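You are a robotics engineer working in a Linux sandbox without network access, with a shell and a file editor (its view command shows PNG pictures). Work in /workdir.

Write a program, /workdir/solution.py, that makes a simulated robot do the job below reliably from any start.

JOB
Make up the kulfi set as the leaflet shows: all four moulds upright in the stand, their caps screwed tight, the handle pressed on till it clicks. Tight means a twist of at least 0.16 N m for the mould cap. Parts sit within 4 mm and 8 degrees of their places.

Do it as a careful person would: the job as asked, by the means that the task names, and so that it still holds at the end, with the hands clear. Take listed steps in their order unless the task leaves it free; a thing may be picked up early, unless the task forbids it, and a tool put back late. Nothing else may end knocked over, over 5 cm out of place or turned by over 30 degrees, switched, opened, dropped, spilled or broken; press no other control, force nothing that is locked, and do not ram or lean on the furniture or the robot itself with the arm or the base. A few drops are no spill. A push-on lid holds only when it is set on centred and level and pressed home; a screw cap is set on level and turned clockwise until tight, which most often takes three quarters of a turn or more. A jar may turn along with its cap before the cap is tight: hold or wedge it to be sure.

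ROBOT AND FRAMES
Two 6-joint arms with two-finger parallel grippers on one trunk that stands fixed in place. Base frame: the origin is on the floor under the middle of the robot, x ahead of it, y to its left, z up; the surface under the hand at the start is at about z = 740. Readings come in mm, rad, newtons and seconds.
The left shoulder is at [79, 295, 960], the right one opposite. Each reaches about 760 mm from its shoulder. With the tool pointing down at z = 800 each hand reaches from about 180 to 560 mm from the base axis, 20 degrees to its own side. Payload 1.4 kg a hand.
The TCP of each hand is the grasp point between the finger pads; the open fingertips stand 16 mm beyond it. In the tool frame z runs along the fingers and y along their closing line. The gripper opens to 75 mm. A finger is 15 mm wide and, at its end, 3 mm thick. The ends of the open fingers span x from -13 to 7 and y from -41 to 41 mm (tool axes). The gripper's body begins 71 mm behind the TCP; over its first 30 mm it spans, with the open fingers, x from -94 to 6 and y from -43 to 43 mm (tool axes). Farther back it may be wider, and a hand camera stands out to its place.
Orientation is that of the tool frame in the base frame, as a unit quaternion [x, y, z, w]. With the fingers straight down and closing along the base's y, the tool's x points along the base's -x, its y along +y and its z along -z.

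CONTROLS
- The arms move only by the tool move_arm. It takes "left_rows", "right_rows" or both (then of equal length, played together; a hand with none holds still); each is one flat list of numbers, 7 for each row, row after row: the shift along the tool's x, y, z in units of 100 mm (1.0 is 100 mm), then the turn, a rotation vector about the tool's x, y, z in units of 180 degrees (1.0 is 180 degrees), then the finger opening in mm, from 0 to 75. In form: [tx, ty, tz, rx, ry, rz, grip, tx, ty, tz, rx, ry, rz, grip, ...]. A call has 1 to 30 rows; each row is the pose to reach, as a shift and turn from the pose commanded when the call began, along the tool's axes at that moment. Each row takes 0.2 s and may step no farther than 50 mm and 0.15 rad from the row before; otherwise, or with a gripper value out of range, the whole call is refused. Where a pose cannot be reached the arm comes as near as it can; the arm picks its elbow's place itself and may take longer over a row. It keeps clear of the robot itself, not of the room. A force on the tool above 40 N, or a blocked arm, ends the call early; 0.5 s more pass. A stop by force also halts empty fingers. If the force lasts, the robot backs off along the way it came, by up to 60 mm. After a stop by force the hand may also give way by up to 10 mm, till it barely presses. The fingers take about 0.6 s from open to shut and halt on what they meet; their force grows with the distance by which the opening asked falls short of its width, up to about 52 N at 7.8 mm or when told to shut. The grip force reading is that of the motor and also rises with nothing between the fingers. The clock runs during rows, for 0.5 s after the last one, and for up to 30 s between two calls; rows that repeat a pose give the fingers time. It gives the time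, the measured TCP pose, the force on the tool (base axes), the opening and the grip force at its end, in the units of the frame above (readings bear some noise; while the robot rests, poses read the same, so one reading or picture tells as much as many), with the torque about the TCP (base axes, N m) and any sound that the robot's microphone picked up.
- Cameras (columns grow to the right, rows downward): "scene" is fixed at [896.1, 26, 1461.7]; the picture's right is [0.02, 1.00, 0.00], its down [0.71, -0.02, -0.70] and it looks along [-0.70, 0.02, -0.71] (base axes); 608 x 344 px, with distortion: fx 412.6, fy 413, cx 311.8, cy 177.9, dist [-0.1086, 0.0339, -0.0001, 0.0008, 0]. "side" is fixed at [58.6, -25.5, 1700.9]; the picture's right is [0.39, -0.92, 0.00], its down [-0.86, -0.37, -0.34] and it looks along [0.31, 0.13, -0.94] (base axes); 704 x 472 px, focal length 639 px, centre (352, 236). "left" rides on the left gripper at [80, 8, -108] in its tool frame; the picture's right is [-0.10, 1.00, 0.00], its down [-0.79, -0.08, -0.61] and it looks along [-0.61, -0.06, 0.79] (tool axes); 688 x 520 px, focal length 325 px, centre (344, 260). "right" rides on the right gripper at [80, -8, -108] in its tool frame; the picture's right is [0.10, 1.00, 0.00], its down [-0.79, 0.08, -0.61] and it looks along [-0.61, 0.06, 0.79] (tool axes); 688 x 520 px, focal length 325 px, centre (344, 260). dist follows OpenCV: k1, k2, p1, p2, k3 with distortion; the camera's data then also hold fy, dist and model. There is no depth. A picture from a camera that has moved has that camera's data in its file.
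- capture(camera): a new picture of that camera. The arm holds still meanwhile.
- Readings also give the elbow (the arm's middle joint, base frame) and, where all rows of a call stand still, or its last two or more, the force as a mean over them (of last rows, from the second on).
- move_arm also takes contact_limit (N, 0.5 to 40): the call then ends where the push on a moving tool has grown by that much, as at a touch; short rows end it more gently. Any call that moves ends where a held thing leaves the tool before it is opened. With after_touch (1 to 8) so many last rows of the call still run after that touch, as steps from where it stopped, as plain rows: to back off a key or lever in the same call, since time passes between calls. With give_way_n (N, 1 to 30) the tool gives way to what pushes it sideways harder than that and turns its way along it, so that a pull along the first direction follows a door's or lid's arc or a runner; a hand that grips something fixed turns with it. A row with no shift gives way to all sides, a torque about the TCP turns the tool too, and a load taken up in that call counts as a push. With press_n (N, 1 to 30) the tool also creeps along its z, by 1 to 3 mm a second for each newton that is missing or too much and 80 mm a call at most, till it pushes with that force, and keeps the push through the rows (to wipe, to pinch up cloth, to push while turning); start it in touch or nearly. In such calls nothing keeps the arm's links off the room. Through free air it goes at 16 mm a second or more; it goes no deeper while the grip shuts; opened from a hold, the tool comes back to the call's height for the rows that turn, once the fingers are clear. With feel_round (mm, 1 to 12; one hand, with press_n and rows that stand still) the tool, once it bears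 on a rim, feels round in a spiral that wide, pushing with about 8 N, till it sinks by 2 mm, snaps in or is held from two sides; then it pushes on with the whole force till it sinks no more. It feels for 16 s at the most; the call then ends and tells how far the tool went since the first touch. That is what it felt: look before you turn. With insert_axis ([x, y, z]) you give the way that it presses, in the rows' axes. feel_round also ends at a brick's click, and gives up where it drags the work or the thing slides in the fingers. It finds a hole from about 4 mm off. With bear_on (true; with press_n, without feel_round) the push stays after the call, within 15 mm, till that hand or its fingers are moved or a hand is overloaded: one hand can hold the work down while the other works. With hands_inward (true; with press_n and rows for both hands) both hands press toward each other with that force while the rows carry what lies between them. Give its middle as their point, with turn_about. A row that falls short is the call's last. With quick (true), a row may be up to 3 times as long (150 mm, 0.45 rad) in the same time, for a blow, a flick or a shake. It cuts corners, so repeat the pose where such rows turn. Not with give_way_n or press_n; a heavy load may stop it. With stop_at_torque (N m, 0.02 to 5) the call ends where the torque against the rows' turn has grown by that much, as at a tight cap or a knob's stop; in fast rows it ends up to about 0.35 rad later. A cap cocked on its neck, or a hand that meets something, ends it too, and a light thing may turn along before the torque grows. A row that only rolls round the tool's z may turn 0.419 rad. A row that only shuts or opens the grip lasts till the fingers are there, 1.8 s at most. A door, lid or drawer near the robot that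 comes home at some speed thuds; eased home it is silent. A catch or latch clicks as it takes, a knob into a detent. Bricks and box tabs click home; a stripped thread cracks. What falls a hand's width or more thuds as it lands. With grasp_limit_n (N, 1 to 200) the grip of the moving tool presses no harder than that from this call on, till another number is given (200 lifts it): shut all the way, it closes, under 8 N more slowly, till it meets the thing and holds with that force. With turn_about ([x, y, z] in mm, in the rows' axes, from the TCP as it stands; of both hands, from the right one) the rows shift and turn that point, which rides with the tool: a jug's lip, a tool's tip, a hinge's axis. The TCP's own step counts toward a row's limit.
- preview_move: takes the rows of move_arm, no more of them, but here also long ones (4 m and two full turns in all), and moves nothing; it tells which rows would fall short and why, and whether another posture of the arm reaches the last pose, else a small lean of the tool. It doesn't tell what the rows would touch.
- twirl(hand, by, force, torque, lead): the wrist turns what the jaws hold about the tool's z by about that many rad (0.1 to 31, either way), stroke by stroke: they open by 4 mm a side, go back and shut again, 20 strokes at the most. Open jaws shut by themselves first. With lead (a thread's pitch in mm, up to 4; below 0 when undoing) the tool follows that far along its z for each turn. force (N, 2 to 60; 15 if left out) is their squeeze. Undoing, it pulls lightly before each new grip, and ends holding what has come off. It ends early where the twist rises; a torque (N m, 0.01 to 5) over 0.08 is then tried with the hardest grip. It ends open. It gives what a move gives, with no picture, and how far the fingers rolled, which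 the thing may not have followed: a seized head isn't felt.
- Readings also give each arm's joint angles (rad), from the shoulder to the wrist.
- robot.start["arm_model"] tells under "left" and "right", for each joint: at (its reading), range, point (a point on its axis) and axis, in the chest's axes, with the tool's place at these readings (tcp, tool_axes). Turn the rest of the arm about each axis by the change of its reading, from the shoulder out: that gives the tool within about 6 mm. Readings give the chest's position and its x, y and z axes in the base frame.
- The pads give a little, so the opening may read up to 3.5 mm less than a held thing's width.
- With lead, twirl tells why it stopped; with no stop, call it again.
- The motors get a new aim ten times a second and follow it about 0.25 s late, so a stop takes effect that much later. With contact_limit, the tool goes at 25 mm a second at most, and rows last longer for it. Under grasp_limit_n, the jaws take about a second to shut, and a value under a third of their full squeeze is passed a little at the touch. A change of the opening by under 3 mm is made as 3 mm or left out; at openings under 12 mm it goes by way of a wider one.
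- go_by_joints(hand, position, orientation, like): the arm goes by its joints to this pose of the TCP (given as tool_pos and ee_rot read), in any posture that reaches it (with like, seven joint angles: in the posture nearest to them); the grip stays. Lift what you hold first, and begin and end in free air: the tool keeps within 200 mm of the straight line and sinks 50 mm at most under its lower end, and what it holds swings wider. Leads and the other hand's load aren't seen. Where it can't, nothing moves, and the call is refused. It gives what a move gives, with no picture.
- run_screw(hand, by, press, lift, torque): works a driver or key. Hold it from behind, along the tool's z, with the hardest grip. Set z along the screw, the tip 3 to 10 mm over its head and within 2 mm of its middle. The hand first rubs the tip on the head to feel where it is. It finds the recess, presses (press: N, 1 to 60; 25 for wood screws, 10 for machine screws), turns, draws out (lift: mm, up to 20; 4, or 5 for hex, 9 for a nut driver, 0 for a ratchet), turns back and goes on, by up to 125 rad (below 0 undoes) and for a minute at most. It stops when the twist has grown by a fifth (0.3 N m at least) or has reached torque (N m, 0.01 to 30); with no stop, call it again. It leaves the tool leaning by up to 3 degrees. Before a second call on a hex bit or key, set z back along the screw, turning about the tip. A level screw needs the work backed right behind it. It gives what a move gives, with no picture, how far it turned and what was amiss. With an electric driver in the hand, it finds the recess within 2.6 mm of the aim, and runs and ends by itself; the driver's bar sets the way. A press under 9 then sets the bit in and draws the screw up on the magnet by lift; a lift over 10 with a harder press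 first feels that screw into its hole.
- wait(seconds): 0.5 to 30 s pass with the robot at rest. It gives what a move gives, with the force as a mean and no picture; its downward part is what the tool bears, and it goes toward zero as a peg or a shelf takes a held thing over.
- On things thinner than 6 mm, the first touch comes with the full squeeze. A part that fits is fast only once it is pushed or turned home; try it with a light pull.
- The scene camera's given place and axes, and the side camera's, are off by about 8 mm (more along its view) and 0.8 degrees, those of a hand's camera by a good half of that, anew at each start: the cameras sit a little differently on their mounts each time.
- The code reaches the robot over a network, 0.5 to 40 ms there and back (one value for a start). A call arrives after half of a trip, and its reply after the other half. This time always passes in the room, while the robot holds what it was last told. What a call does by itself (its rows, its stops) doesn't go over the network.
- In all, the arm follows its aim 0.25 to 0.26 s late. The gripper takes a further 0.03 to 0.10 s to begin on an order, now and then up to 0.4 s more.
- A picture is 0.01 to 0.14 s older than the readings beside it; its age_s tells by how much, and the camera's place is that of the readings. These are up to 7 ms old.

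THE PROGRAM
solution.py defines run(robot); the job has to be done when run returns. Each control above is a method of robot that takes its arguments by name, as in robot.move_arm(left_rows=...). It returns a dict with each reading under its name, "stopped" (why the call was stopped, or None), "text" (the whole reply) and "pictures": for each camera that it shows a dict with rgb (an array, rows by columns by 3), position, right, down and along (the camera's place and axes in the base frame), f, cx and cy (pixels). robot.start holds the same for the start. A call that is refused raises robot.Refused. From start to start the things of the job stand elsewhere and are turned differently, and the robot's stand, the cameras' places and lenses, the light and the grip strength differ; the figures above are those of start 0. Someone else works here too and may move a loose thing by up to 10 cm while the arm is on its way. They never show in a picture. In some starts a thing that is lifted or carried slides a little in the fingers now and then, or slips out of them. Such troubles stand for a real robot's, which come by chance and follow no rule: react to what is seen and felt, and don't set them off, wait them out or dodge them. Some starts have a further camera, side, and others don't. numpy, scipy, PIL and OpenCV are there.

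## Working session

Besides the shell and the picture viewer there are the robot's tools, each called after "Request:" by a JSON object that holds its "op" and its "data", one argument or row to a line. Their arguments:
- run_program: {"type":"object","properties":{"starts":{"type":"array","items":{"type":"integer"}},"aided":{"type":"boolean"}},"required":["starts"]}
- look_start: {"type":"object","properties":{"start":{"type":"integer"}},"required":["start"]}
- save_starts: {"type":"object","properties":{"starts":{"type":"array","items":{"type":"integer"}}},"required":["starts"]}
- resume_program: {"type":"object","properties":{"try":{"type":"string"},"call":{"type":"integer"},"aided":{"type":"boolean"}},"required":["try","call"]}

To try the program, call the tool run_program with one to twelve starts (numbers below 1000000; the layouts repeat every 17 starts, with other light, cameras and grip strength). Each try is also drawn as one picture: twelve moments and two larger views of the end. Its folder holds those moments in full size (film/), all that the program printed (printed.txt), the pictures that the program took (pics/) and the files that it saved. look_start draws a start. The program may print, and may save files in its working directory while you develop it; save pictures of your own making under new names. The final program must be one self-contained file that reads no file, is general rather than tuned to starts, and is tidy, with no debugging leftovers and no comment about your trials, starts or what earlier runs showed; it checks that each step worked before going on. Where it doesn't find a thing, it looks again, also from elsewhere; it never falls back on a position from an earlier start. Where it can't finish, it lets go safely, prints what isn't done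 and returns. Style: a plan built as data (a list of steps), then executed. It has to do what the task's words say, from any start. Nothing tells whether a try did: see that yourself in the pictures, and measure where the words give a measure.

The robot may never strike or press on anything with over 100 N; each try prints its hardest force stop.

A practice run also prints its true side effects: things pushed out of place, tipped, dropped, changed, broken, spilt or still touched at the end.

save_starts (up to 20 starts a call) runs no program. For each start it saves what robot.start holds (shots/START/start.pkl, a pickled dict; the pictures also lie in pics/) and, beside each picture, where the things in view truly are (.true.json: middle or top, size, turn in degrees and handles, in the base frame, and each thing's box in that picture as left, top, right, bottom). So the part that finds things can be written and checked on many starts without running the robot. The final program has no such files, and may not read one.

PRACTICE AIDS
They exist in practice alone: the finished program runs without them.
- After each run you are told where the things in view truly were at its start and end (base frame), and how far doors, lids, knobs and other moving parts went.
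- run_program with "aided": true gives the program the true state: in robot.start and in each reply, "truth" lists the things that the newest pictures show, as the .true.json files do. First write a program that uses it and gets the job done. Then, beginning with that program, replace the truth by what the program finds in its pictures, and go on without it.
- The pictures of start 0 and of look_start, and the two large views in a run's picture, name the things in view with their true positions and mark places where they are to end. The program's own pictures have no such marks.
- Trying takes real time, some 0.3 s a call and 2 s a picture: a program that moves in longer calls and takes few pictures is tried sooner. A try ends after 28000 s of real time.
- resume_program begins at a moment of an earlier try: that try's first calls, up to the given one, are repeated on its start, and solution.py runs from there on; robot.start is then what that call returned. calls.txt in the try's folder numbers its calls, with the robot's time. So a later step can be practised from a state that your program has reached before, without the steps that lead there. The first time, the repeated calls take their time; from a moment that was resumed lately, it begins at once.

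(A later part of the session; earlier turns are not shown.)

```bash
cd /workdir && ls src dev runs | head -100 && wc -l src/*.py && cat src/build.sh && cat dev/mkdev.sh && cat dev/brief.sh
```

```text
dev:
ba.py
ba2.py
base0.py
brief.sh
cal0.py
cal1.pkl
cal1.py
cal2.py
calls.py
chain.py
cmd.py
d1.py
d2.py
d3.py
d_common.py
dbg.py
dry.py
e1.py
e2.py
e3.py
e4.py
ed.py
env.py
feas.py
fing.py
geo.json
geo.py
hold.py
hold2.py
kin.py
lib.py
mk.sh
mkdev.sh
mont.py
mounts.pkl
off.py
p1.py
p2.py
precal.py
reach.py
replay.py
stiff.py
stiff2.py
t1.py
vis.py

runs:
002_start2
003_start0
004_start0
005_start2
006_start0
006_start13
007_start0
008_start0
009_start0
010_start0
011_start0
012_start0
013_start0
014_start0
015_start0
016_start0
016_start1
017_start0
018_start0
019_start0
020_start0
021_start0
022_start0
023_start0
024_start0
025_start0
026_start0
027_start0
028_start0
029_start0
030_start0
031_start0
032_start0
033_start18
033_start23
033_start27
034_start18
034_start23
034_start27
035_start18
035_start23
035_start31

src:
10_math.py
20_shapes.py
30_vision.py
40_arm.py
50_world.py
60_workplace.py
70_job.py
90_run.py
  177 src/10_math.py
  173 src/20_shapes.py
  230 src/30_vision.py
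  183 src/40_arm.py
  236 src/50_world.py
  296 src/60_workplace.py
  423 src/70_job.py
   51 src/90_run.py
 1769 total
#!/bin/bash
cd /workdir/src; cat [0-9]*.py "$@" > ../solution.py
#!/bin/bash
# mkdev.sh [RUN CALL] -- "python settings"
cd /workdir; S=""
if [ -n "$2" ]; then S=$(python3 -c "import zlib,base64;print('BASE=$2; STATE=%r'%base64.b64encode(zlib.compress(open('runs/$1/state_$2.pkl','rb').read())))"); fi
printf '%s\n%s\n' "$S" "$3" > /tmp/settings.py
src/build.sh ../dev/d_common.py ../dev/d2.py $4 /tmp/settings.py
#!/bin/bash
# brief.sh RUNDIR... : the notable lines
for d in "$@"; do echo "=== $d"; grep -v "settle [012]\.\| held \|presence\| seen \| shut \|^        " $d/printed.txt | cut -c1-200; done
```

```bash
cd /workdir && cat src/10_math.py src/20_shapes.py
```

```text
"""Make up the kulfi set: moulds into the stand, caps screwed tight, handle pressed on.

The arms first calibrate themselves against the kit board with their own cameras. Every
part is then found by fitting its shape to pictures, just before it is touched, and every
step is checked afterwards. Lengths are in mm, angles in rad, poses are 4 x 4 matrices.
"""
import collections
import contextlib
import functools
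import itertools

import cv2
import numpy as np
from scipy.optimize import least_squares
from scipy.spatial import ConvexHull
from scipy.spatial.distance import cdist
from scipy.spatial.transform import Rotation

# ---------------------------------------------------------------- geometry

UP = np.array([0.0, 0.0, 1.0])
DOWN = np.diag([-1.0, 1.0, -1.0])
DEG = np.pi / 180
norm, inv = np.linalg.norm, np.linalg.inv


def unit(v):
    v = np.asarray(v, float)
    return v / (norm(v, axis=-1, keepdims=True) + 1e-12)


def rx(a):
    c, s = np.cos(a), np.sin(a)
    return np.array([[1, 0, 0], [0, c, -s], [0, s, c]])


def ry(a):
    c, s = np.cos(a), np.sin(a)
    return np.array([[c, 0, s], [0, 1, 0], [-s, 0, c]])


def rz(a):
    c, s = np.cos(a), np.sin(a)
    return np.array([[c, -s, 0], [s, c, 0], [0, 0, 1]])


def rotation(vector):
    return cv2.Rodrigues(np.array(vector, float))[0]


def rotvec(R):
    return Rotation.from_matrix(R).as_rotvec()


def pose(R, p):
    T = np.eye(4)
    T[:3, :3], T[:3, 3] = R, p
    return T


def shift(*p):
    return pose(np.eye(3), np.ravel(p))


def apply(T, p):
    return np.asarray(p, float) @ T[:3, :3].T + T[:3, 3]


def twist(v):
    return pose(rotation(v[3:6]), v[:3])


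def untwist(T):
    return np.r_[T[:3, 3], rotvec(T[:3, :3])]


def angle(a, b):
    return np.arccos(np.clip(unit(a) @ unit(b), -1, 1))


def swing(a, b):
    """The shortest rotation that takes direction a to direction b."""
    return rotation(unit(np.cross(a, b)) * angle(a, b))


def nudge(T, v, about=(0, 0, 0)):
    """T shifted by v[:3] and turned by v[3:6] about a point of its own, in base axes."""
    pivot = apply(T, about)
    return pose(rotation(v[3:6]), pivot + v[:3]) @ shift(-pivot) @ T


def raised(T, height):
    return shift(0, 0, height) @ T


def heading(T, axis=0):
    return np.arctan2(T[1, axis], T[0, axis])


def between(path, step):
    """Points along a path, after its first, no farther apart than step in any coordinate."""
    return [a + (b - a) * s for a, b in zip(path, path[1:])
            for s in np.linspace(0, 1, 2 + int(abs(b - a).max() / step))[1:]]


def ramp(x, zero, one):
    return np.clip((x - zero) / (one - zero), 0, 1)


# ---------------------------------------------------------------- kinematics of an arm

SIDES = {"left": 1.0, "right": -1.0}
UPPER_ARM, FOREARM, FOREARM_BEND, WRIST = 264.0, 252.24, 0.2402, 73.9
WRIST_TO_TCP = np.array([43.6, 0.0, 166.6])
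JOINT_MIN = np.array([-2.583, -1.536, 0.035, -1.536, 0.035, -2.059])
JOINT_MAX = np.array([3.019, 2.059, 3.054, 1.536, 3.107, 2.059])


def arm_base(side):
    return np.array([60.0, 300.0 * side, 960.0])


def forward(side, q):
    """Tool pose, the points shoulder / elbow / forearm end / wrist, and the wrist's axes."""
    yaw = rz(-side * q[0])
    shoulder = arm_base(side) + 20 * yaw[:, 0]
    elbow = shoulder + UPPER_ARM * yaw @ ry(q[1])[:, 2]
    forearm = elbow + FOREARM * yaw @ ry(q[1] + q[2] - FOREARM_BEND)[:, 2]
    pitch = yaw @ ry(q[1] + q[2] + q[3])
    wrist = forearm + WRIST * pitch[:, 2]
    R = pitch @ rx(-side * (q[4] - np.pi / 2)) @ rz(-side * q[5])
    return pose(R, wrist + R @ WRIST_TO_TCP), np.array([shoulder, elbow, forearm, wrist]), pitch


def inverse(side, T):
    """Joint angles for a tool pose, and the room left to the nearest limit (< 0: no reach)."""
    R = T[:3, :3]
    w = T[:3, 3] - R @ WRIST_TO_TCP - arm_base(side)
    yaw = np.arctan2(w[1], w[0])
    M = rz(-yaw) @ R
    lean = np.arcsin(np.clip(M[1, 2], -1, 1))
    pitch = np.arctan2(M[0, 2], M[2, 2]) % (2 * np.pi)
    roll = (ry(pitch) @ rx(-lean)).T @ M
    out, up = np.hypot(w[0], w[1]) - 20 - WRIST * np.sin(pitch), w[2] - WRIST * np.cos(pitch)
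    span = np.hypot(out, up)
    bend = np.arccos(np.clip((span**2 - UPPER_ARM**2 - FOREARM**2) / (2 * UPPER_ARM * FOREARM), -1, 1))
    q1 = np.arctan2(out, up) - np.arctan2(FOREARM * np.sin(bend), UPPER_ARM + FOREARM * np.cos(bend))
    q2 = bend + FOREARM_BEND
    q = np.array([-side * yaw, q1, q2, pitch - q1 - q2, np.pi / 2 + side * lean,
                  -side * np.arctan2(roll[1, 0], roll[0, 0])])
    return q, min((q - JOINT_MIN).min(), (JOINT_MAX - q).min(), (UPPER_ARM + FOREARM - span) / 100)


# An arm's errors: its base (6), its joints' zeros (6), its tool (6), the sag of two wrist joints (2).
ERROR_MEAN = np.r_[np.zeros(18), 0.008, 0.008]
ERROR_SPREAD = np.r_[15, 15, 8, [0.015] * 3, [0.01] * 3, 0.05, 0.05, 0.04, [3.0] * 3, [0.01] * 3, 0.004, 0.004]
JOINT_STIFFNESS = np.array([80.0, 80.0, 80.0, 10.0, 10.0, 10.0])


def deflection(side, q, force):
    """How far the joints' aims must lie beyond q for the tool to push with a force (N, base axes)."""
    levers = np.array([forward(side, q + d)[0] - forward(side, q)[0] for d in np.eye(6) * 1e-4])[:, :3, 3] * 10
    return levers @ force / JOINT_STIFFNESS


def true_tool(side, q, error):
    """Where the tool truly is when the joints read q."""
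    T, (_, _, forearm, wrist), pitch = forward(side, q)
    hand, middle = apply(T, (-40, 0, -100)), (forearm + wrist) / 2
    lever = lambda arm, axis: (axis[1] * arm[0] - axis[0] * arm[1]) * 0.0098
    sag = np.zeros(6)
    sag[3] = error[18] * lever(0.9 * (hand - forearm) + 0.6 * (middle - forearm), pitch[:, 1])
    sag[4] = error[19] * lever(0.9 * (hand - wrist), -side * pitch[:, 0])
    base = nudge(shift(arm_base(side)), error[:6]) @ shift(-arm_base(side))
    return base @ forward(side, q + error[6:12] + sag)[0] @ twist(error[12:18])


# ---------------------------------------------------------------- shapes

NOTHING, GREEN, ORANGE, RED, GREY, MIRROR, DARK = range(7)
BLOCK_EDGES = [(i + a, (i + b) % 4 + c) for i in range(4) for a, b, c in ((0, 1, 0), (4, 1, 4), (0, 0, 4))]


def box(low, high, turn=0.0):
    quad = [(low[0], low[1]), (high[0], low[1]), (high[0], high[1]), (low[0], high[1])]
    return np.array([(x, y, z) for z in (low[2], high[2]) for x, y in quad], float) @ rz(turn).T


def corner_gap(beyond):
    """Distance to a body from how far points lie beyond its sides in each direction."""
    return norm(np.maximum(beyond, 0), axis=1) + np.minimum(beyond.max(1), 0)


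class Shape:
    """A body of one colour: profiles (r, z) turned about upright axes, and convex blocks.

    solids are the simpler profiles that the hands keep clear of.
    """

    def __init__(self, name, colour, lathes=(), blocks=(), solids=()):
        self.name, self.colour = name, colour
        self.solids = [(np.array(at), *np.array(profile, float).T) for at, profile in solids]
        self.cones = np.array([(*at, *a, *b) for at, profile in lathes
                               for a, b in zip(profile, profile[1:])], float).reshape(-1, 6)
        self.planes = [ConvexHull(block).equations for block in blocks]
        points, steps, flanks = [], [], []
        for at, profile in lathes:
            for r, z in sorted(set(profile)):
                if r > 0:
                    a = np.linspace(0, 2 * np.pi, int(np.clip(r * 2.2, 16, 110)), endpoint=False)
                    points.append(np.c_[np.cos(a), np.sin(a), 0 * a] * r + (*at, z))
                    steps.append(np.c_[-np.sin(a), np.cos(a), 0 * a] * 2 * np.pi * r / len(a))
        for block in blocks:
            for i, j in BLOCK_EDGES:
                edge = block[j] - block[i]
                n = int(np.clip(norm(edge) / 2.5, 2, 70))
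                points.append(block[i] + (np.arange(n)[:, None] + 0.5) / n * edge)
                steps.append(np.tile(edge / n, (n, 1)))
        for x, y, r0, z0, r1, z1 in self.cones:
            n = int(abs(z1 - z0) / 2.5)
            flanks += [(x, y, r0 + s * (r1 - r0), z0 + s * (z1 - z0), (r1 - r0) / (z1 - z0), abs(z1 - z0) / n, side)
                       for s in (np.arange(n) + 0.5) / max(n, 1) for side in (1, -1)]
        self.points, self.steps = np.vstack(points), np.vstack(steps)
        self.flanks = np.array(flanks).reshape(-1, 7)
        low, high = self.points.min(0), self.points.max(0)
        self.centre, self.radius = (low + high) / 2, norm(high - low) / 2 + 1

    def outline(self, eye):
        """Points on all edges and on the flanks as seen from eye, each with a step along its line."""
        x, y, r, z, slope, dz, side = self.flanks.T
        ex, ey = eye[0] - x, eye[1] - y
        graze = np.clip((r + slope * (eye[2] - z)) / (np.hypot(ex, ey) + 1e-9), -1, 1)
        a = np.arctan2(ey, ex) + side * np.arccos(graze)
        c, s = np.cos(a), np.sin(a)
        return (np.vstack([self.points, np.c_[x + r * c, y + r * s, z]]),
                np.vstack([self.steps, np.c_[slope * c * dz, slope * s * dz, dz]]))

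    def depth(self, eye, rays):
        """How far each ray from eye goes before it meets the body."""
        result = np.full(len(rays), np.inf)
        to_centre = self.centre - eye
        near = np.flatnonzero(to_centre @ to_centre - (rays @ to_centre) ** 2 < self.radius**2)
        d, best = rays[near], result[near]
        with np.errstate(all="ignore"):
            if len(self.cones):
                x, y, r0, z0, r1, z1 = self.cones.T
                height = np.where(abs(z1 - z0) < 0.02, 0.02, z1 - z0)
                slope = (r1 - r0) / height
                ex, ey, er = eye[0] - x, eye[1] - y, r0 + slope * (eye[2] - z0)
                dx, dy, dz = d[:, :1], d[:, 1:2], d[:, 2:]
                a, b = dx * dx + dy * dy - (slope * dz) ** 2, ex * dx + ey * dy - er * slope * dz
                root = np.sqrt(b * b - a * (ex * ex + ey * ey - er * er))
                for t in ((-b - root) / a, (-b + root) / a):
                    s = (eye[2] + t * dz - z0) / height
                    best = np.minimum(best, np.where((s >= 0) & (s <= 1) & (t > 0), t, np.inf).min(1))
            for planes in self.planes:
                rate = d @ planes[:, :3].T
                t = -(planes[:, :3] @ eye + planes[:, 3]) / rate
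                enter, leave = np.where(rate < 0, t, -np.inf).max(1), np.where(rate > 0, t, np.inf).min(1)
                best = np.minimum(best, np.where((enter < leave) & (enter > 0), enter, np.inf))
        result[near] = best
        return result

    def gap(self, points):
        """How far each point is from the body."""
        gaps = []
        for at, r, z in self.solids:
            out = np.hypot(*(points[:, :2] - at).T) - np.interp(points[:, 2], z, r)
            gaps.append(corner_gap(np.c_[out, np.maximum(z[0] - points[:, 2], points[:, 2] - z[-1])]))
        return np.min(gaps, 0)


TABLE_Z, BOARD_Z = 740.0, 752.0
BOARD_HALF = np.array([150.0, 320.0])
MIDDLE = (0, 0)
RING_TURNS = np.array([45, 135, 225, 315]) * DEG
RINGS = [(54 * np.cos(a), 54 * np.sin(a)) for a in RING_TURNS]
STAND_RADIUS, CUP_FLOOR, RING_TOP, PEG_TOP = 80.2, 3.0, 43.6, 54.0
MOULD_LENGTH, CAP_HEIGHT, HANDLE_LENGTH = 96.5, 16.0, 97.4
MOULD_PROFILE = [(0, 0), (10.8, 0), (20.6, 80.7), (20.6, 84.5), (19.6, 85), (19.6, MOULD_LENGTH), (0, MOULD_LENGTH)]
CAP_PROFILE = [(0, 0.5), (24.1, 0.5), (24.1, 15.1), (23.6, 15.6), (0, 15.6)]
HANDLE_PROFILE = [(0, 0), (9, 0), (9, 12.6), (6.2, 19.5), (6.2, 71.9), (13.2, 78.4), (13.2, 92),
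                  (9.4, HANDLE_LENGTH), (0, HANDLE_LENGTH)]

TABLE = Shape("table", GREY, blocks=[box((150, -900, TABLE_Z - 5), (900, 900, TABLE_Z))])
# The robot's own fixed parts as boxes: the bar under the arms, the two shoulders, the post.
TRUNK = np.array([[(-80, -433.3, 793.5), (162, 433.3, 857)], [(0, 240, 857), (120, 360, 1020)],
                  [(0, -360, 857), (120, -240, 1020)], [(-60, -40, 857), (20, 40, 1700)]], float)
BAR = Shape("bar", DARK, blocks=[box(*TRUNK[0])])
BOARD = Shape("kit board", GREEN, blocks=[box((-147.8, -317.8, -1), (147.8, 317.8, -0.5))])
STAND = Shape(
    "stand", ORANGE,
    [(MIDDLE, [(STAND_RADIUS, 1.8), (STAND_RADIUS, 2.8), (0, 2.8)]),
     (MIDDLE, [(9.3, 2.8), (9.3, RING_TOP), (4, RING_TOP), (4, PEG_TOP), (0, PEG_TOP)])]
    + [(at, [(16.25, 39), (21.8, 39), (21.8, RING_TOP), (16.25, RING_TOP), (16.25, 39)]) for at in RINGS],
    [block for a in RING_TURNS
     for block in (box((5, -2.7, 39), (33, 2.7, RING_TOP), a), box((72.1, -3.8, 2.8), (75, 3.8, 39), a))],
    [(MIDDLE, [(STAND_RADIUS, 0), (STAND_RADIUS, 3)]), (MIDDLE, [(30, 0), (30, RING_TOP)]),
     (MIDDLE, [(4, 0), (4, PEG_TOP)])] + [(at, [(22, 0), (22, RING_TOP)]) for at in RINGS])
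MOULD = Shape("mould", MIRROR, [(MIDDLE, MOULD_PROFILE)],
              solids=[(MIDDLE, [(10.8, 0), (20.6, 80.7), (20.6, MOULD_LENGTH)])])
CAP = Shape("cap", RED, [(MIDDLE, CAP_PROFILE)], solids=[(MIDDLE, [(24.3, 0), (24.3, CAP_HEIGHT)])])
HANDLE = Shape("handle", ORANGE, [(MIDDLE, HANDLE_PROFILE)],
               solids=[(MIDDLE, [(9, 0), (9, 13), (6.5, 22), (6.5, 64), (13.2, 77), (13.2, HANDLE_LENGTH)])])

# How a loose part lies on a level surface: the angle of its axis from upright, the height of its middle.
RESTING = {STAND: (0.0, STAND.centre[2]), CAP: (0.0, CAP.centre[2]),
           MOULD: (83 * DEG, 16.3), HANDLE: (87.3 * DEG, 11.5)}

# The board has four cradles of low chocks for the moulds, and a stud.
CRADLES = [(x, y) for x in (-66.5, 68.5) for y in (190, 265)]
CHOCKS = np.array([(x + dx, y + side * dy, 3.5) for x, y in CRADLES for dx, dy in ((-30, 15), (20, 20.5))
                   for side in (1, -1)] + [(-84, -193, 5)])

# A finger's cross-sections along the tool: z, back edge x, inner face y, outer face y.
FINGER_FRONT = 4.9
FINGER_SECTIONS = np.array([(14, -7.5, -0.3, 2.2), (-12.5, -31.3, 0.7, 7.05),
                            (-46, -66.5, 4.5, 21.2), (-62, -90, 4.5, 26)])


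def finger(side, first, last):
    quads = [[(FINGER_FRONT, side * inner, z), (FINGER_FRONT, side * outer, z),
              (back, side * outer, z), (back, side * inner, z)] for z, back, inner, outer in FINGER_SECTIONS]
    return Shape("finger", DARK, blocks=[np.array(quads[i] + quads[i + 1]) for i in range(first, last)])


FINGERS = {side: (finger(side, 0, 2), finger(side, 2, 3)) for side in (1, -1)}
GRIPPER_BODY = Shape("gripper", DARK, blocks=[box((-92, -70, -130), (6, 70, -56))])


def gripper_parts(tool, opening, weight=0):
    parts = [(GRIPPER_BODY, tool, 0)]
    for side, (tip, root) in FINGERS.items():
        at = tool @ shift(0, side * opening / 2, 0)
        parts += [(tip, at, weight), (root, at, 0)]
    return parts


@functools.lru_cache(None)
def hand_balls(side, opening):
    """Balls (x, y, z, radius; tool frame) that cover the fingers, the gripper and its camera."""
    balls = []
    for z in (15, 9, 2, -6, -15, -25, -35, -46, -55, -63):
        back, *faces = (np.interp(-z, -FINGER_SECTIONS[:, 0], column) for column in FINGER_SECTIONS.T[1:])
        balls += [(x, way * (opening / 2 + y), z, 0) for way in (1, -1) for y in faces
                  for x in np.linspace(FINGER_FRONT + 1, back - 1, 3 + int(-back / 15))]
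    balls += [(x, y, -83, 14) for x in np.linspace(-82, -6, 5) for y in np.linspace(-36, 36, 5)]
    balls += [(-43.6, 0, z, 38) for z in (-115, -145)]
    balls += [(x, side * 8, -108, 9) for x in (10, 25, 40, 55)] + [(84, side * 8, -113, 20)]
    return np.array(balls, float)
```

```bash
cd /workdir && cat src/30_vision.py
```

```text
# ---------------------------------------------------------------- pictures

MAP_CELL = 2.5
MAP = np.dstack(np.meshgrid(np.arange(110, 760, MAP_CELL), np.arange(-640, 720, MAP_CELL), indexing="ij"))


class Picture:
    """One picture, free of distortion and colour cast, with a map for each colour of the kit."""

    def __init__(self, data, on_hand):
        self.focal = np.array([data["f"], data.get("fy", data["f"])])
        self.middle = np.array([data["cx"], data["cy"]]) - 0.5
        self.rgb = np.ascontiguousarray(data["rgb"])
        if data.get("dist") is not None:
            K = np.vstack([np.c_[np.diag(self.focal), self.middle], UP])
            self.rgb = cv2.undistort(self.rgb, K, np.array(data["dist"], float))
        axes = Rotation.from_matrix(np.c_[data["right"], data["down"], data["along"]]).as_matrix()
        self.camera = pose(axes, data["position"])
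        self.own_parts = []
        image = cv2.GaussianBlur(self.rgb.astype(np.float32) / 255, (0, 0), 0.7)
        self.size = np.array(image.shape[1::-1])
        if on_hand:
            cast = np.median(image[450:505, 260:430].reshape(-1, 3), 0)
        else:
            top = image.max(2)
            cast = image[(top - image.min(2) < 0.3 * top) & (top > 0.12) & (top < 0.9)].mean(0)
        image *= cast.mean() / cast
        self.tones = np.sqrt(image)
        hue, sat, val = cv2.split(cv2.cvtColor(cv2.GaussianBlur(image, (0, 0), 0.6), cv2.COLOR_RGB2HSV))
        hue = np.where(hue > 270, hue - 360, hue)
        green = ramp(hue, 75, 100) * ramp(hue, 195, 175) * ramp(sat, 0.08, 0.17) * ramp(val, 0.6, 0.45)
        orange = ramp(hue, 10, 17) * ramp(hue, 55, 45) * ramp(sat, 0.38, 0.56) * ramp(val, 0.08, 0.15)
        red = ramp(hue, 17, 10) * ramp(hue, -35, -22) * ramp(sat, 0.25, 0.4) * ramp(val, 0.06, 0.12)
        plain = np.clip(1 - green - orange - red, 0, 1)
        grey, dark = plain * ramp(val, 0.1, 0.35), plain * ramp(val, 0.36, 0.26)
        self.colours = [m.astype(np.float32) for m in (0 * hue, green, orange, red, grey, grey, dark)]

    def project(self, points):
        return points[..., :2] / np.maximum(points[..., 2:], 1.0) * self.focal + self.middle

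    def inside(self, pixels, margin=3):
        return ((pixels > margin) & (pixels < self.size - 1 - margin)).all(-1)

    @staticmethod
    def read(image, pixels):
        pixels = pixels.astype(np.float32)
        return cv2.remap(image, pixels[..., 0], pixels[..., 1], cv2.INTER_LINEAR, borderMode=cv2.BORDER_REPLICATE)

    def cast(self, scene, pixels):
        """Depth, index and colour of what a scene (in the camera's frame) shows at these pixels."""
        rays = unit(np.c_[(pixels - self.middle) / self.focal, np.ones(len(pixels))])
        depths = np.array([shape.depth(inv(T)[:3, 3], rays @ T[:3, :3]) for shape, T, _ in scene]
                          + [np.full(len(rays), 1e4)])
        first = depths.argmin(0)
        return depths.min(0), first, np.array([shape.colour for shape, _, _ in scene] + [NOTHING])[first]

    def render(self, scene, cell):
        """The colours that a scene ought to show, in cells of so many pixels."""
        columns, rows = (np.arange(n // cell) * cell + (cell - 1) / 2 for n in self.size)
        pixels = np.dstack(np.meshgrid(columns, rows))
        return self.cast(scene, pixels.reshape(-1, 2))[2].reshape(pixels.shape[:2])

    def displacement(self, scene, colour, cell=4, reach=25):
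        """By how many pixels what has this colour lies off the place where the scene puts it."""
        drawn = (self.render(scene, cell) == colour).astype(np.float32)
        seen = cv2.resize(self.colours[colour], drawn.shape[::-1], interpolation=cv2.INTER_AREA)
        pattern = 1.5 * drawn - 0.5 * cv2.dilate(drawn, np.ones((7, 7), np.uint8))
        scores = cv2.matchTemplate(np.pad(seen, reach), pattern, cv2.TM_CCORR)
        return (np.array(cv2.minMaxLoc(scores)[3]) - reach) * cell

    def from_above(self, image, z):
        """An image of this picture's size, laid onto the map of the table at height z."""
        seen = apply(inv(self.camera), np.dstack([MAP, np.full(MAP.shape[:2], z)]))
        pixels = self.project(seen)
        return self.read(image, pixels) * (self.inside(pixels) & (seen[..., 2] > 30))

    def edges(self, scene, index):
        """The edge points of one body of the scene that ought to show, with the colours beside them."""
        shape, T, _ = scene[index]
        points, steps = shape.outline(inv(T)[:3, 3])
        seen = apply(T, points)
        pixels = self.project(seen)
        steps = self.project(apply(T, points + steps)) - pixels
        length = norm(steps, axis=1)
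        keep = np.flatnonzero((seen[:, 2] > 15) & self.inside(pixels) & (length > 0.3))
        normals, far = unit(np.c_[-steps[keep, 1], steps[keep, 0]]), norm(seen[keep], axis=1)
        (da, ia, ca), (db, ib, cb) = (self.cast(scene, pixels[keep] + s * normals) for s in (-0.4, 0.4))
        shows = ((np.where(da < db, ia, ib) == index) & (abs(np.minimum(da, db) - far) < 7)
                 & (np.maximum(da, db) > far - 1.5) & ((ca != cb) | (abs(da - db) > 8)))
        keep = keep[shows]
        return dict(points=points[keep], pixels=pixels[keep], normals=normals[shows], before=ca[shows],
                    after=cb[shows], share=np.minimum(length[keep] / 4, 1))

    def match(self, edges, span):
        """For each edge point: the offset along its normal of the best real edge, and how sure it is."""
        offsets = np.arange(-span - 3, span + 4.0)
        rows = np.arange(len(edges["pixels"]))
        at = edges["pixels"][:, None] + edges["normals"][:, None] * offsets[:, None]
        tones = self.read(self.tones, at)
        slope = norm(tones[:, 3:-1] - tones[:, 1:-3], axis=2)
        colours = np.array([self.read(m, at) for m in self.colours])
        behind, ahead = (colours[..., :-6] + colours[..., 1:-5]) / 2, (colours[..., 6:] + colours[..., 5:-1]) / 2
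        a, b = edges["before"], edges["after"]
        change = (behind - ahead)[a, rows] + (ahead - behind)[b, rows]
        fits = np.where((a == b)[:, None], 0.5 * (behind * ahead)[a, rows], change / ((a > 0) * 1.0 + (b > 0))[:, None])
        any_colour = 0.35 * ((a == MIRROR) | (b == MIRROR))[:, None]
        fits = any_colour + (1 - any_colour) * np.clip(fits, 0, 1)
        low, mid, high = slope[:, :-2], slope[:, 1:-1], slope[:, 2:]
        score = (mid >= low) * (mid > high) * fits * mid / (mid + 0.04)
        best = (score * np.exp(-0.7 * (offsets[3:-3] / span) ** 2)).argmax(1)
        low, mid, high, score = (m[rows, best] for m in (low, mid, high, score))
        fine = np.clip((low - high) / np.minimum(2 * (low - 2 * mid + high), -1e-6), -0.5, 0.5)
        return offsets[3:-3][best] + fine, np.where(score > 0.12, score, 0)


class Fit:
    """Fits parameters x so that the bodies' edges lie on the edges in the pictures.

    layout(x) gives for each picture a list of (shape, pose in the camera's frame, weight); bodies of
    weight 0 only hide others. x is drawn toward 0 with the given spread. found is the number of
    outline points that were met, share their part of those that ought to show.
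    """

    def __init__(self, pictures, layout, spread, spans, start=None):
        spread = np.asarray(spread, float)
        self.x = np.zeros(len(spread)) if start is None else np.array(start, float)
        self.covariance, self.found, self.share = np.diag(spread**2), 0.0, 0.0
        for span in spans:
            self.lines = []
            for view, (picture, scene) in enumerate(zip(pictures, layout(self.x))):
                for index, (_, _, weight) in enumerate(scene):
                    edges = picture.edges(scene, index) if weight else None
                    if edges and len(edges["share"]):
                        offset, score = picture.match(edges, span)
                        self.lines.append(dict(edges, view=view, index=index, score=score * weight,
                                               aim=(edges["pixels"] * edges["normals"]).sum(1) + offset))
            if not self.lines:
                return
            misses = lambda x: self.misses(pictures, layout(x))
            weights, miss = self.joined("score") * self.joined("share"), misses(self.x)
            J = np.array([(misses(self.x + d) - miss) * 1e3 for d in np.diag(spread * 1e-3)]).T
            step = np.zeros(len(spread))
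            for scale in np.geomspace(max(span * 0.6, 1), max(span * 0.15, 0.7), 6):
                w = weights / (1 + ((miss + J @ step) / scale) ** 2) ** 2 / (2 * scale) ** 2
                H = J.T @ (J * w[:, None]) + np.eye(len(spread))
                step = -np.linalg.solve(H, J.T @ (w * miss) + self.x / spread)
            self.x = self.x + step * spread
        self.covariance = np.linalg.inv(H) * np.outer(spread, spread)
        self.met = (abs(misses(self.x)) < 2) & (weights > 0)
        outline = self.joined("share") * (self.joined("before") != self.joined("after"))
        self.found = outline[self.met].sum()
        self.share = self.found / max(outline.sum(), 1)

    def joined(self, key):
        return np.concatenate([line[key] for line in self.lines])

    def misses(self, pictures, scenes):
        pixels = np.vstack([pictures[line["view"]].project(apply(scenes[line["view"]][line["index"]][1], line["points"]))
                            for line in self.lines])
        return (pixels * self.joined("normals")).sum(1) - self.joined("aim")


def in_view(picture, bodies, camera=None):
    """Bodies given in the base frame, as a scene for this picture, with the hand that took it."""
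    to_camera = inv(picture.camera if camera is None else camera)
    return [(shape, to_camera @ T, weight) for shape, T, weight in bodies] + picture.own_parts


def fit_body(pictures, shape, T, spread, backdrop, spans=(16, 8, 4, 3)):
    """Fits one body near pose T. The bodies of the backdrop may hide it or lie behind it."""
    fixed = [in_view(picture, backdrop) for picture in pictures]
    to_cameras = [inv(picture.camera) for picture in pictures]

    def layout(x):
        moved = nudge(T, x, shape.centre)
        return [[(shape, to_camera @ moved, 1)] + rest for to_camera, rest in zip(to_cameras, fixed)]

    fit = Fit(pictures, layout, spread, spans)
    fit.pose = nudge(T, fit.x, shape.centre)
    return fit


def presence(pictures, shape, T, backdrop):
    """How surely a body shows at pose T, from 0 to 1: by its colour or, if it mirrors, by a dark mouth in a bright rim."""
    if shape.colour == MIRROR:
        circles = np.array([[rz(a) @ (r, 0, MOULD_LENGTH) for a in np.arange(0, 360, 12) * DEG] for r in (11, *range(15, 25))])
        inner = circles[0]
    else:
        inner = shape.points * (0.6, 0.6, 1)
        inner[:, 2] = np.clip(inner[:, 2], 3, inner[:, 2].max() - 3)
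    votes = []
    for picture in pictures:
        scene = in_view(picture, [(shape, T, 0)] + backdrop)
        seen = apply(scene[0][1], inner)
        pixels = picture.project(seen)
        telling = picture.inside(pixels) & (seen[:, 2] > 15) & (picture.cast(scene, pixels)[1] == 0)
        if shape.colour == MIRROR:
            tones = picture.read(picture.tones, picture.project(apply(scene[0][1], circles)))
            vote = ramp(tones[1:].min(2).max(0) - tones[0].max(1), 0.04, 0.16)
        else:
            vote = picture.read(picture.colours[shape.colour], pixels[None])[0]
            telling &= picture.cast(scene[1:], pixels)[2] != shape.colour
        votes += list(vote[telling])
    return np.mean(votes) if len(votes) > 10 else 0.0


@functools.lru_cache(None)
def footprint(shape, tilt, turn):
    """A filter for the map that answers 1 to this body's outline from above and 0 to a wider patch."""
    half = int((shape.radius + 14) / MAP_CELL)
    steps = np.arange(-half, half + 1) * MAP_CELL
    R = rz(turn) @ ry(tilt)
    rays = unit(np.array([(x, y, -5000) for x in steps for y in steps])) @ R
    inside = np.isfinite(shape.depth(shape.centre + 5000 * R[2], rays)).reshape(len(steps), -1).astype(np.uint8)
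    around = cv2.dilate(inside, np.ones((9, 9), np.uint8)) - cv2.dilate(inside, np.ones((3, 3), np.uint8))
    return (inside / inside.sum() - around / around.sum()).astype(np.float32)


def search(evidence, shape, tilt, turns, most):
    """The likeliest places of a body on a map of evidence: (score, x and y, turn), the best first."""
    scores = np.array([cv2.filter2D(evidence.astype(np.float32), -1, footprint(shape, tilt, turn),
                                    borderType=cv2.BORDER_CONSTANT) for turn in turns])
    best, places = scores.max(0), []
    for _ in range(most):
        cell = np.unravel_index(best.argmax(), best.shape)
        places.append((best[cell], MAP[cell], turns[scores[:, cell[0], cell[1]].argmax()]))
        best = np.where(norm(MAP - MAP[cell], axis=2) < 36, -1, best)
    return places
```

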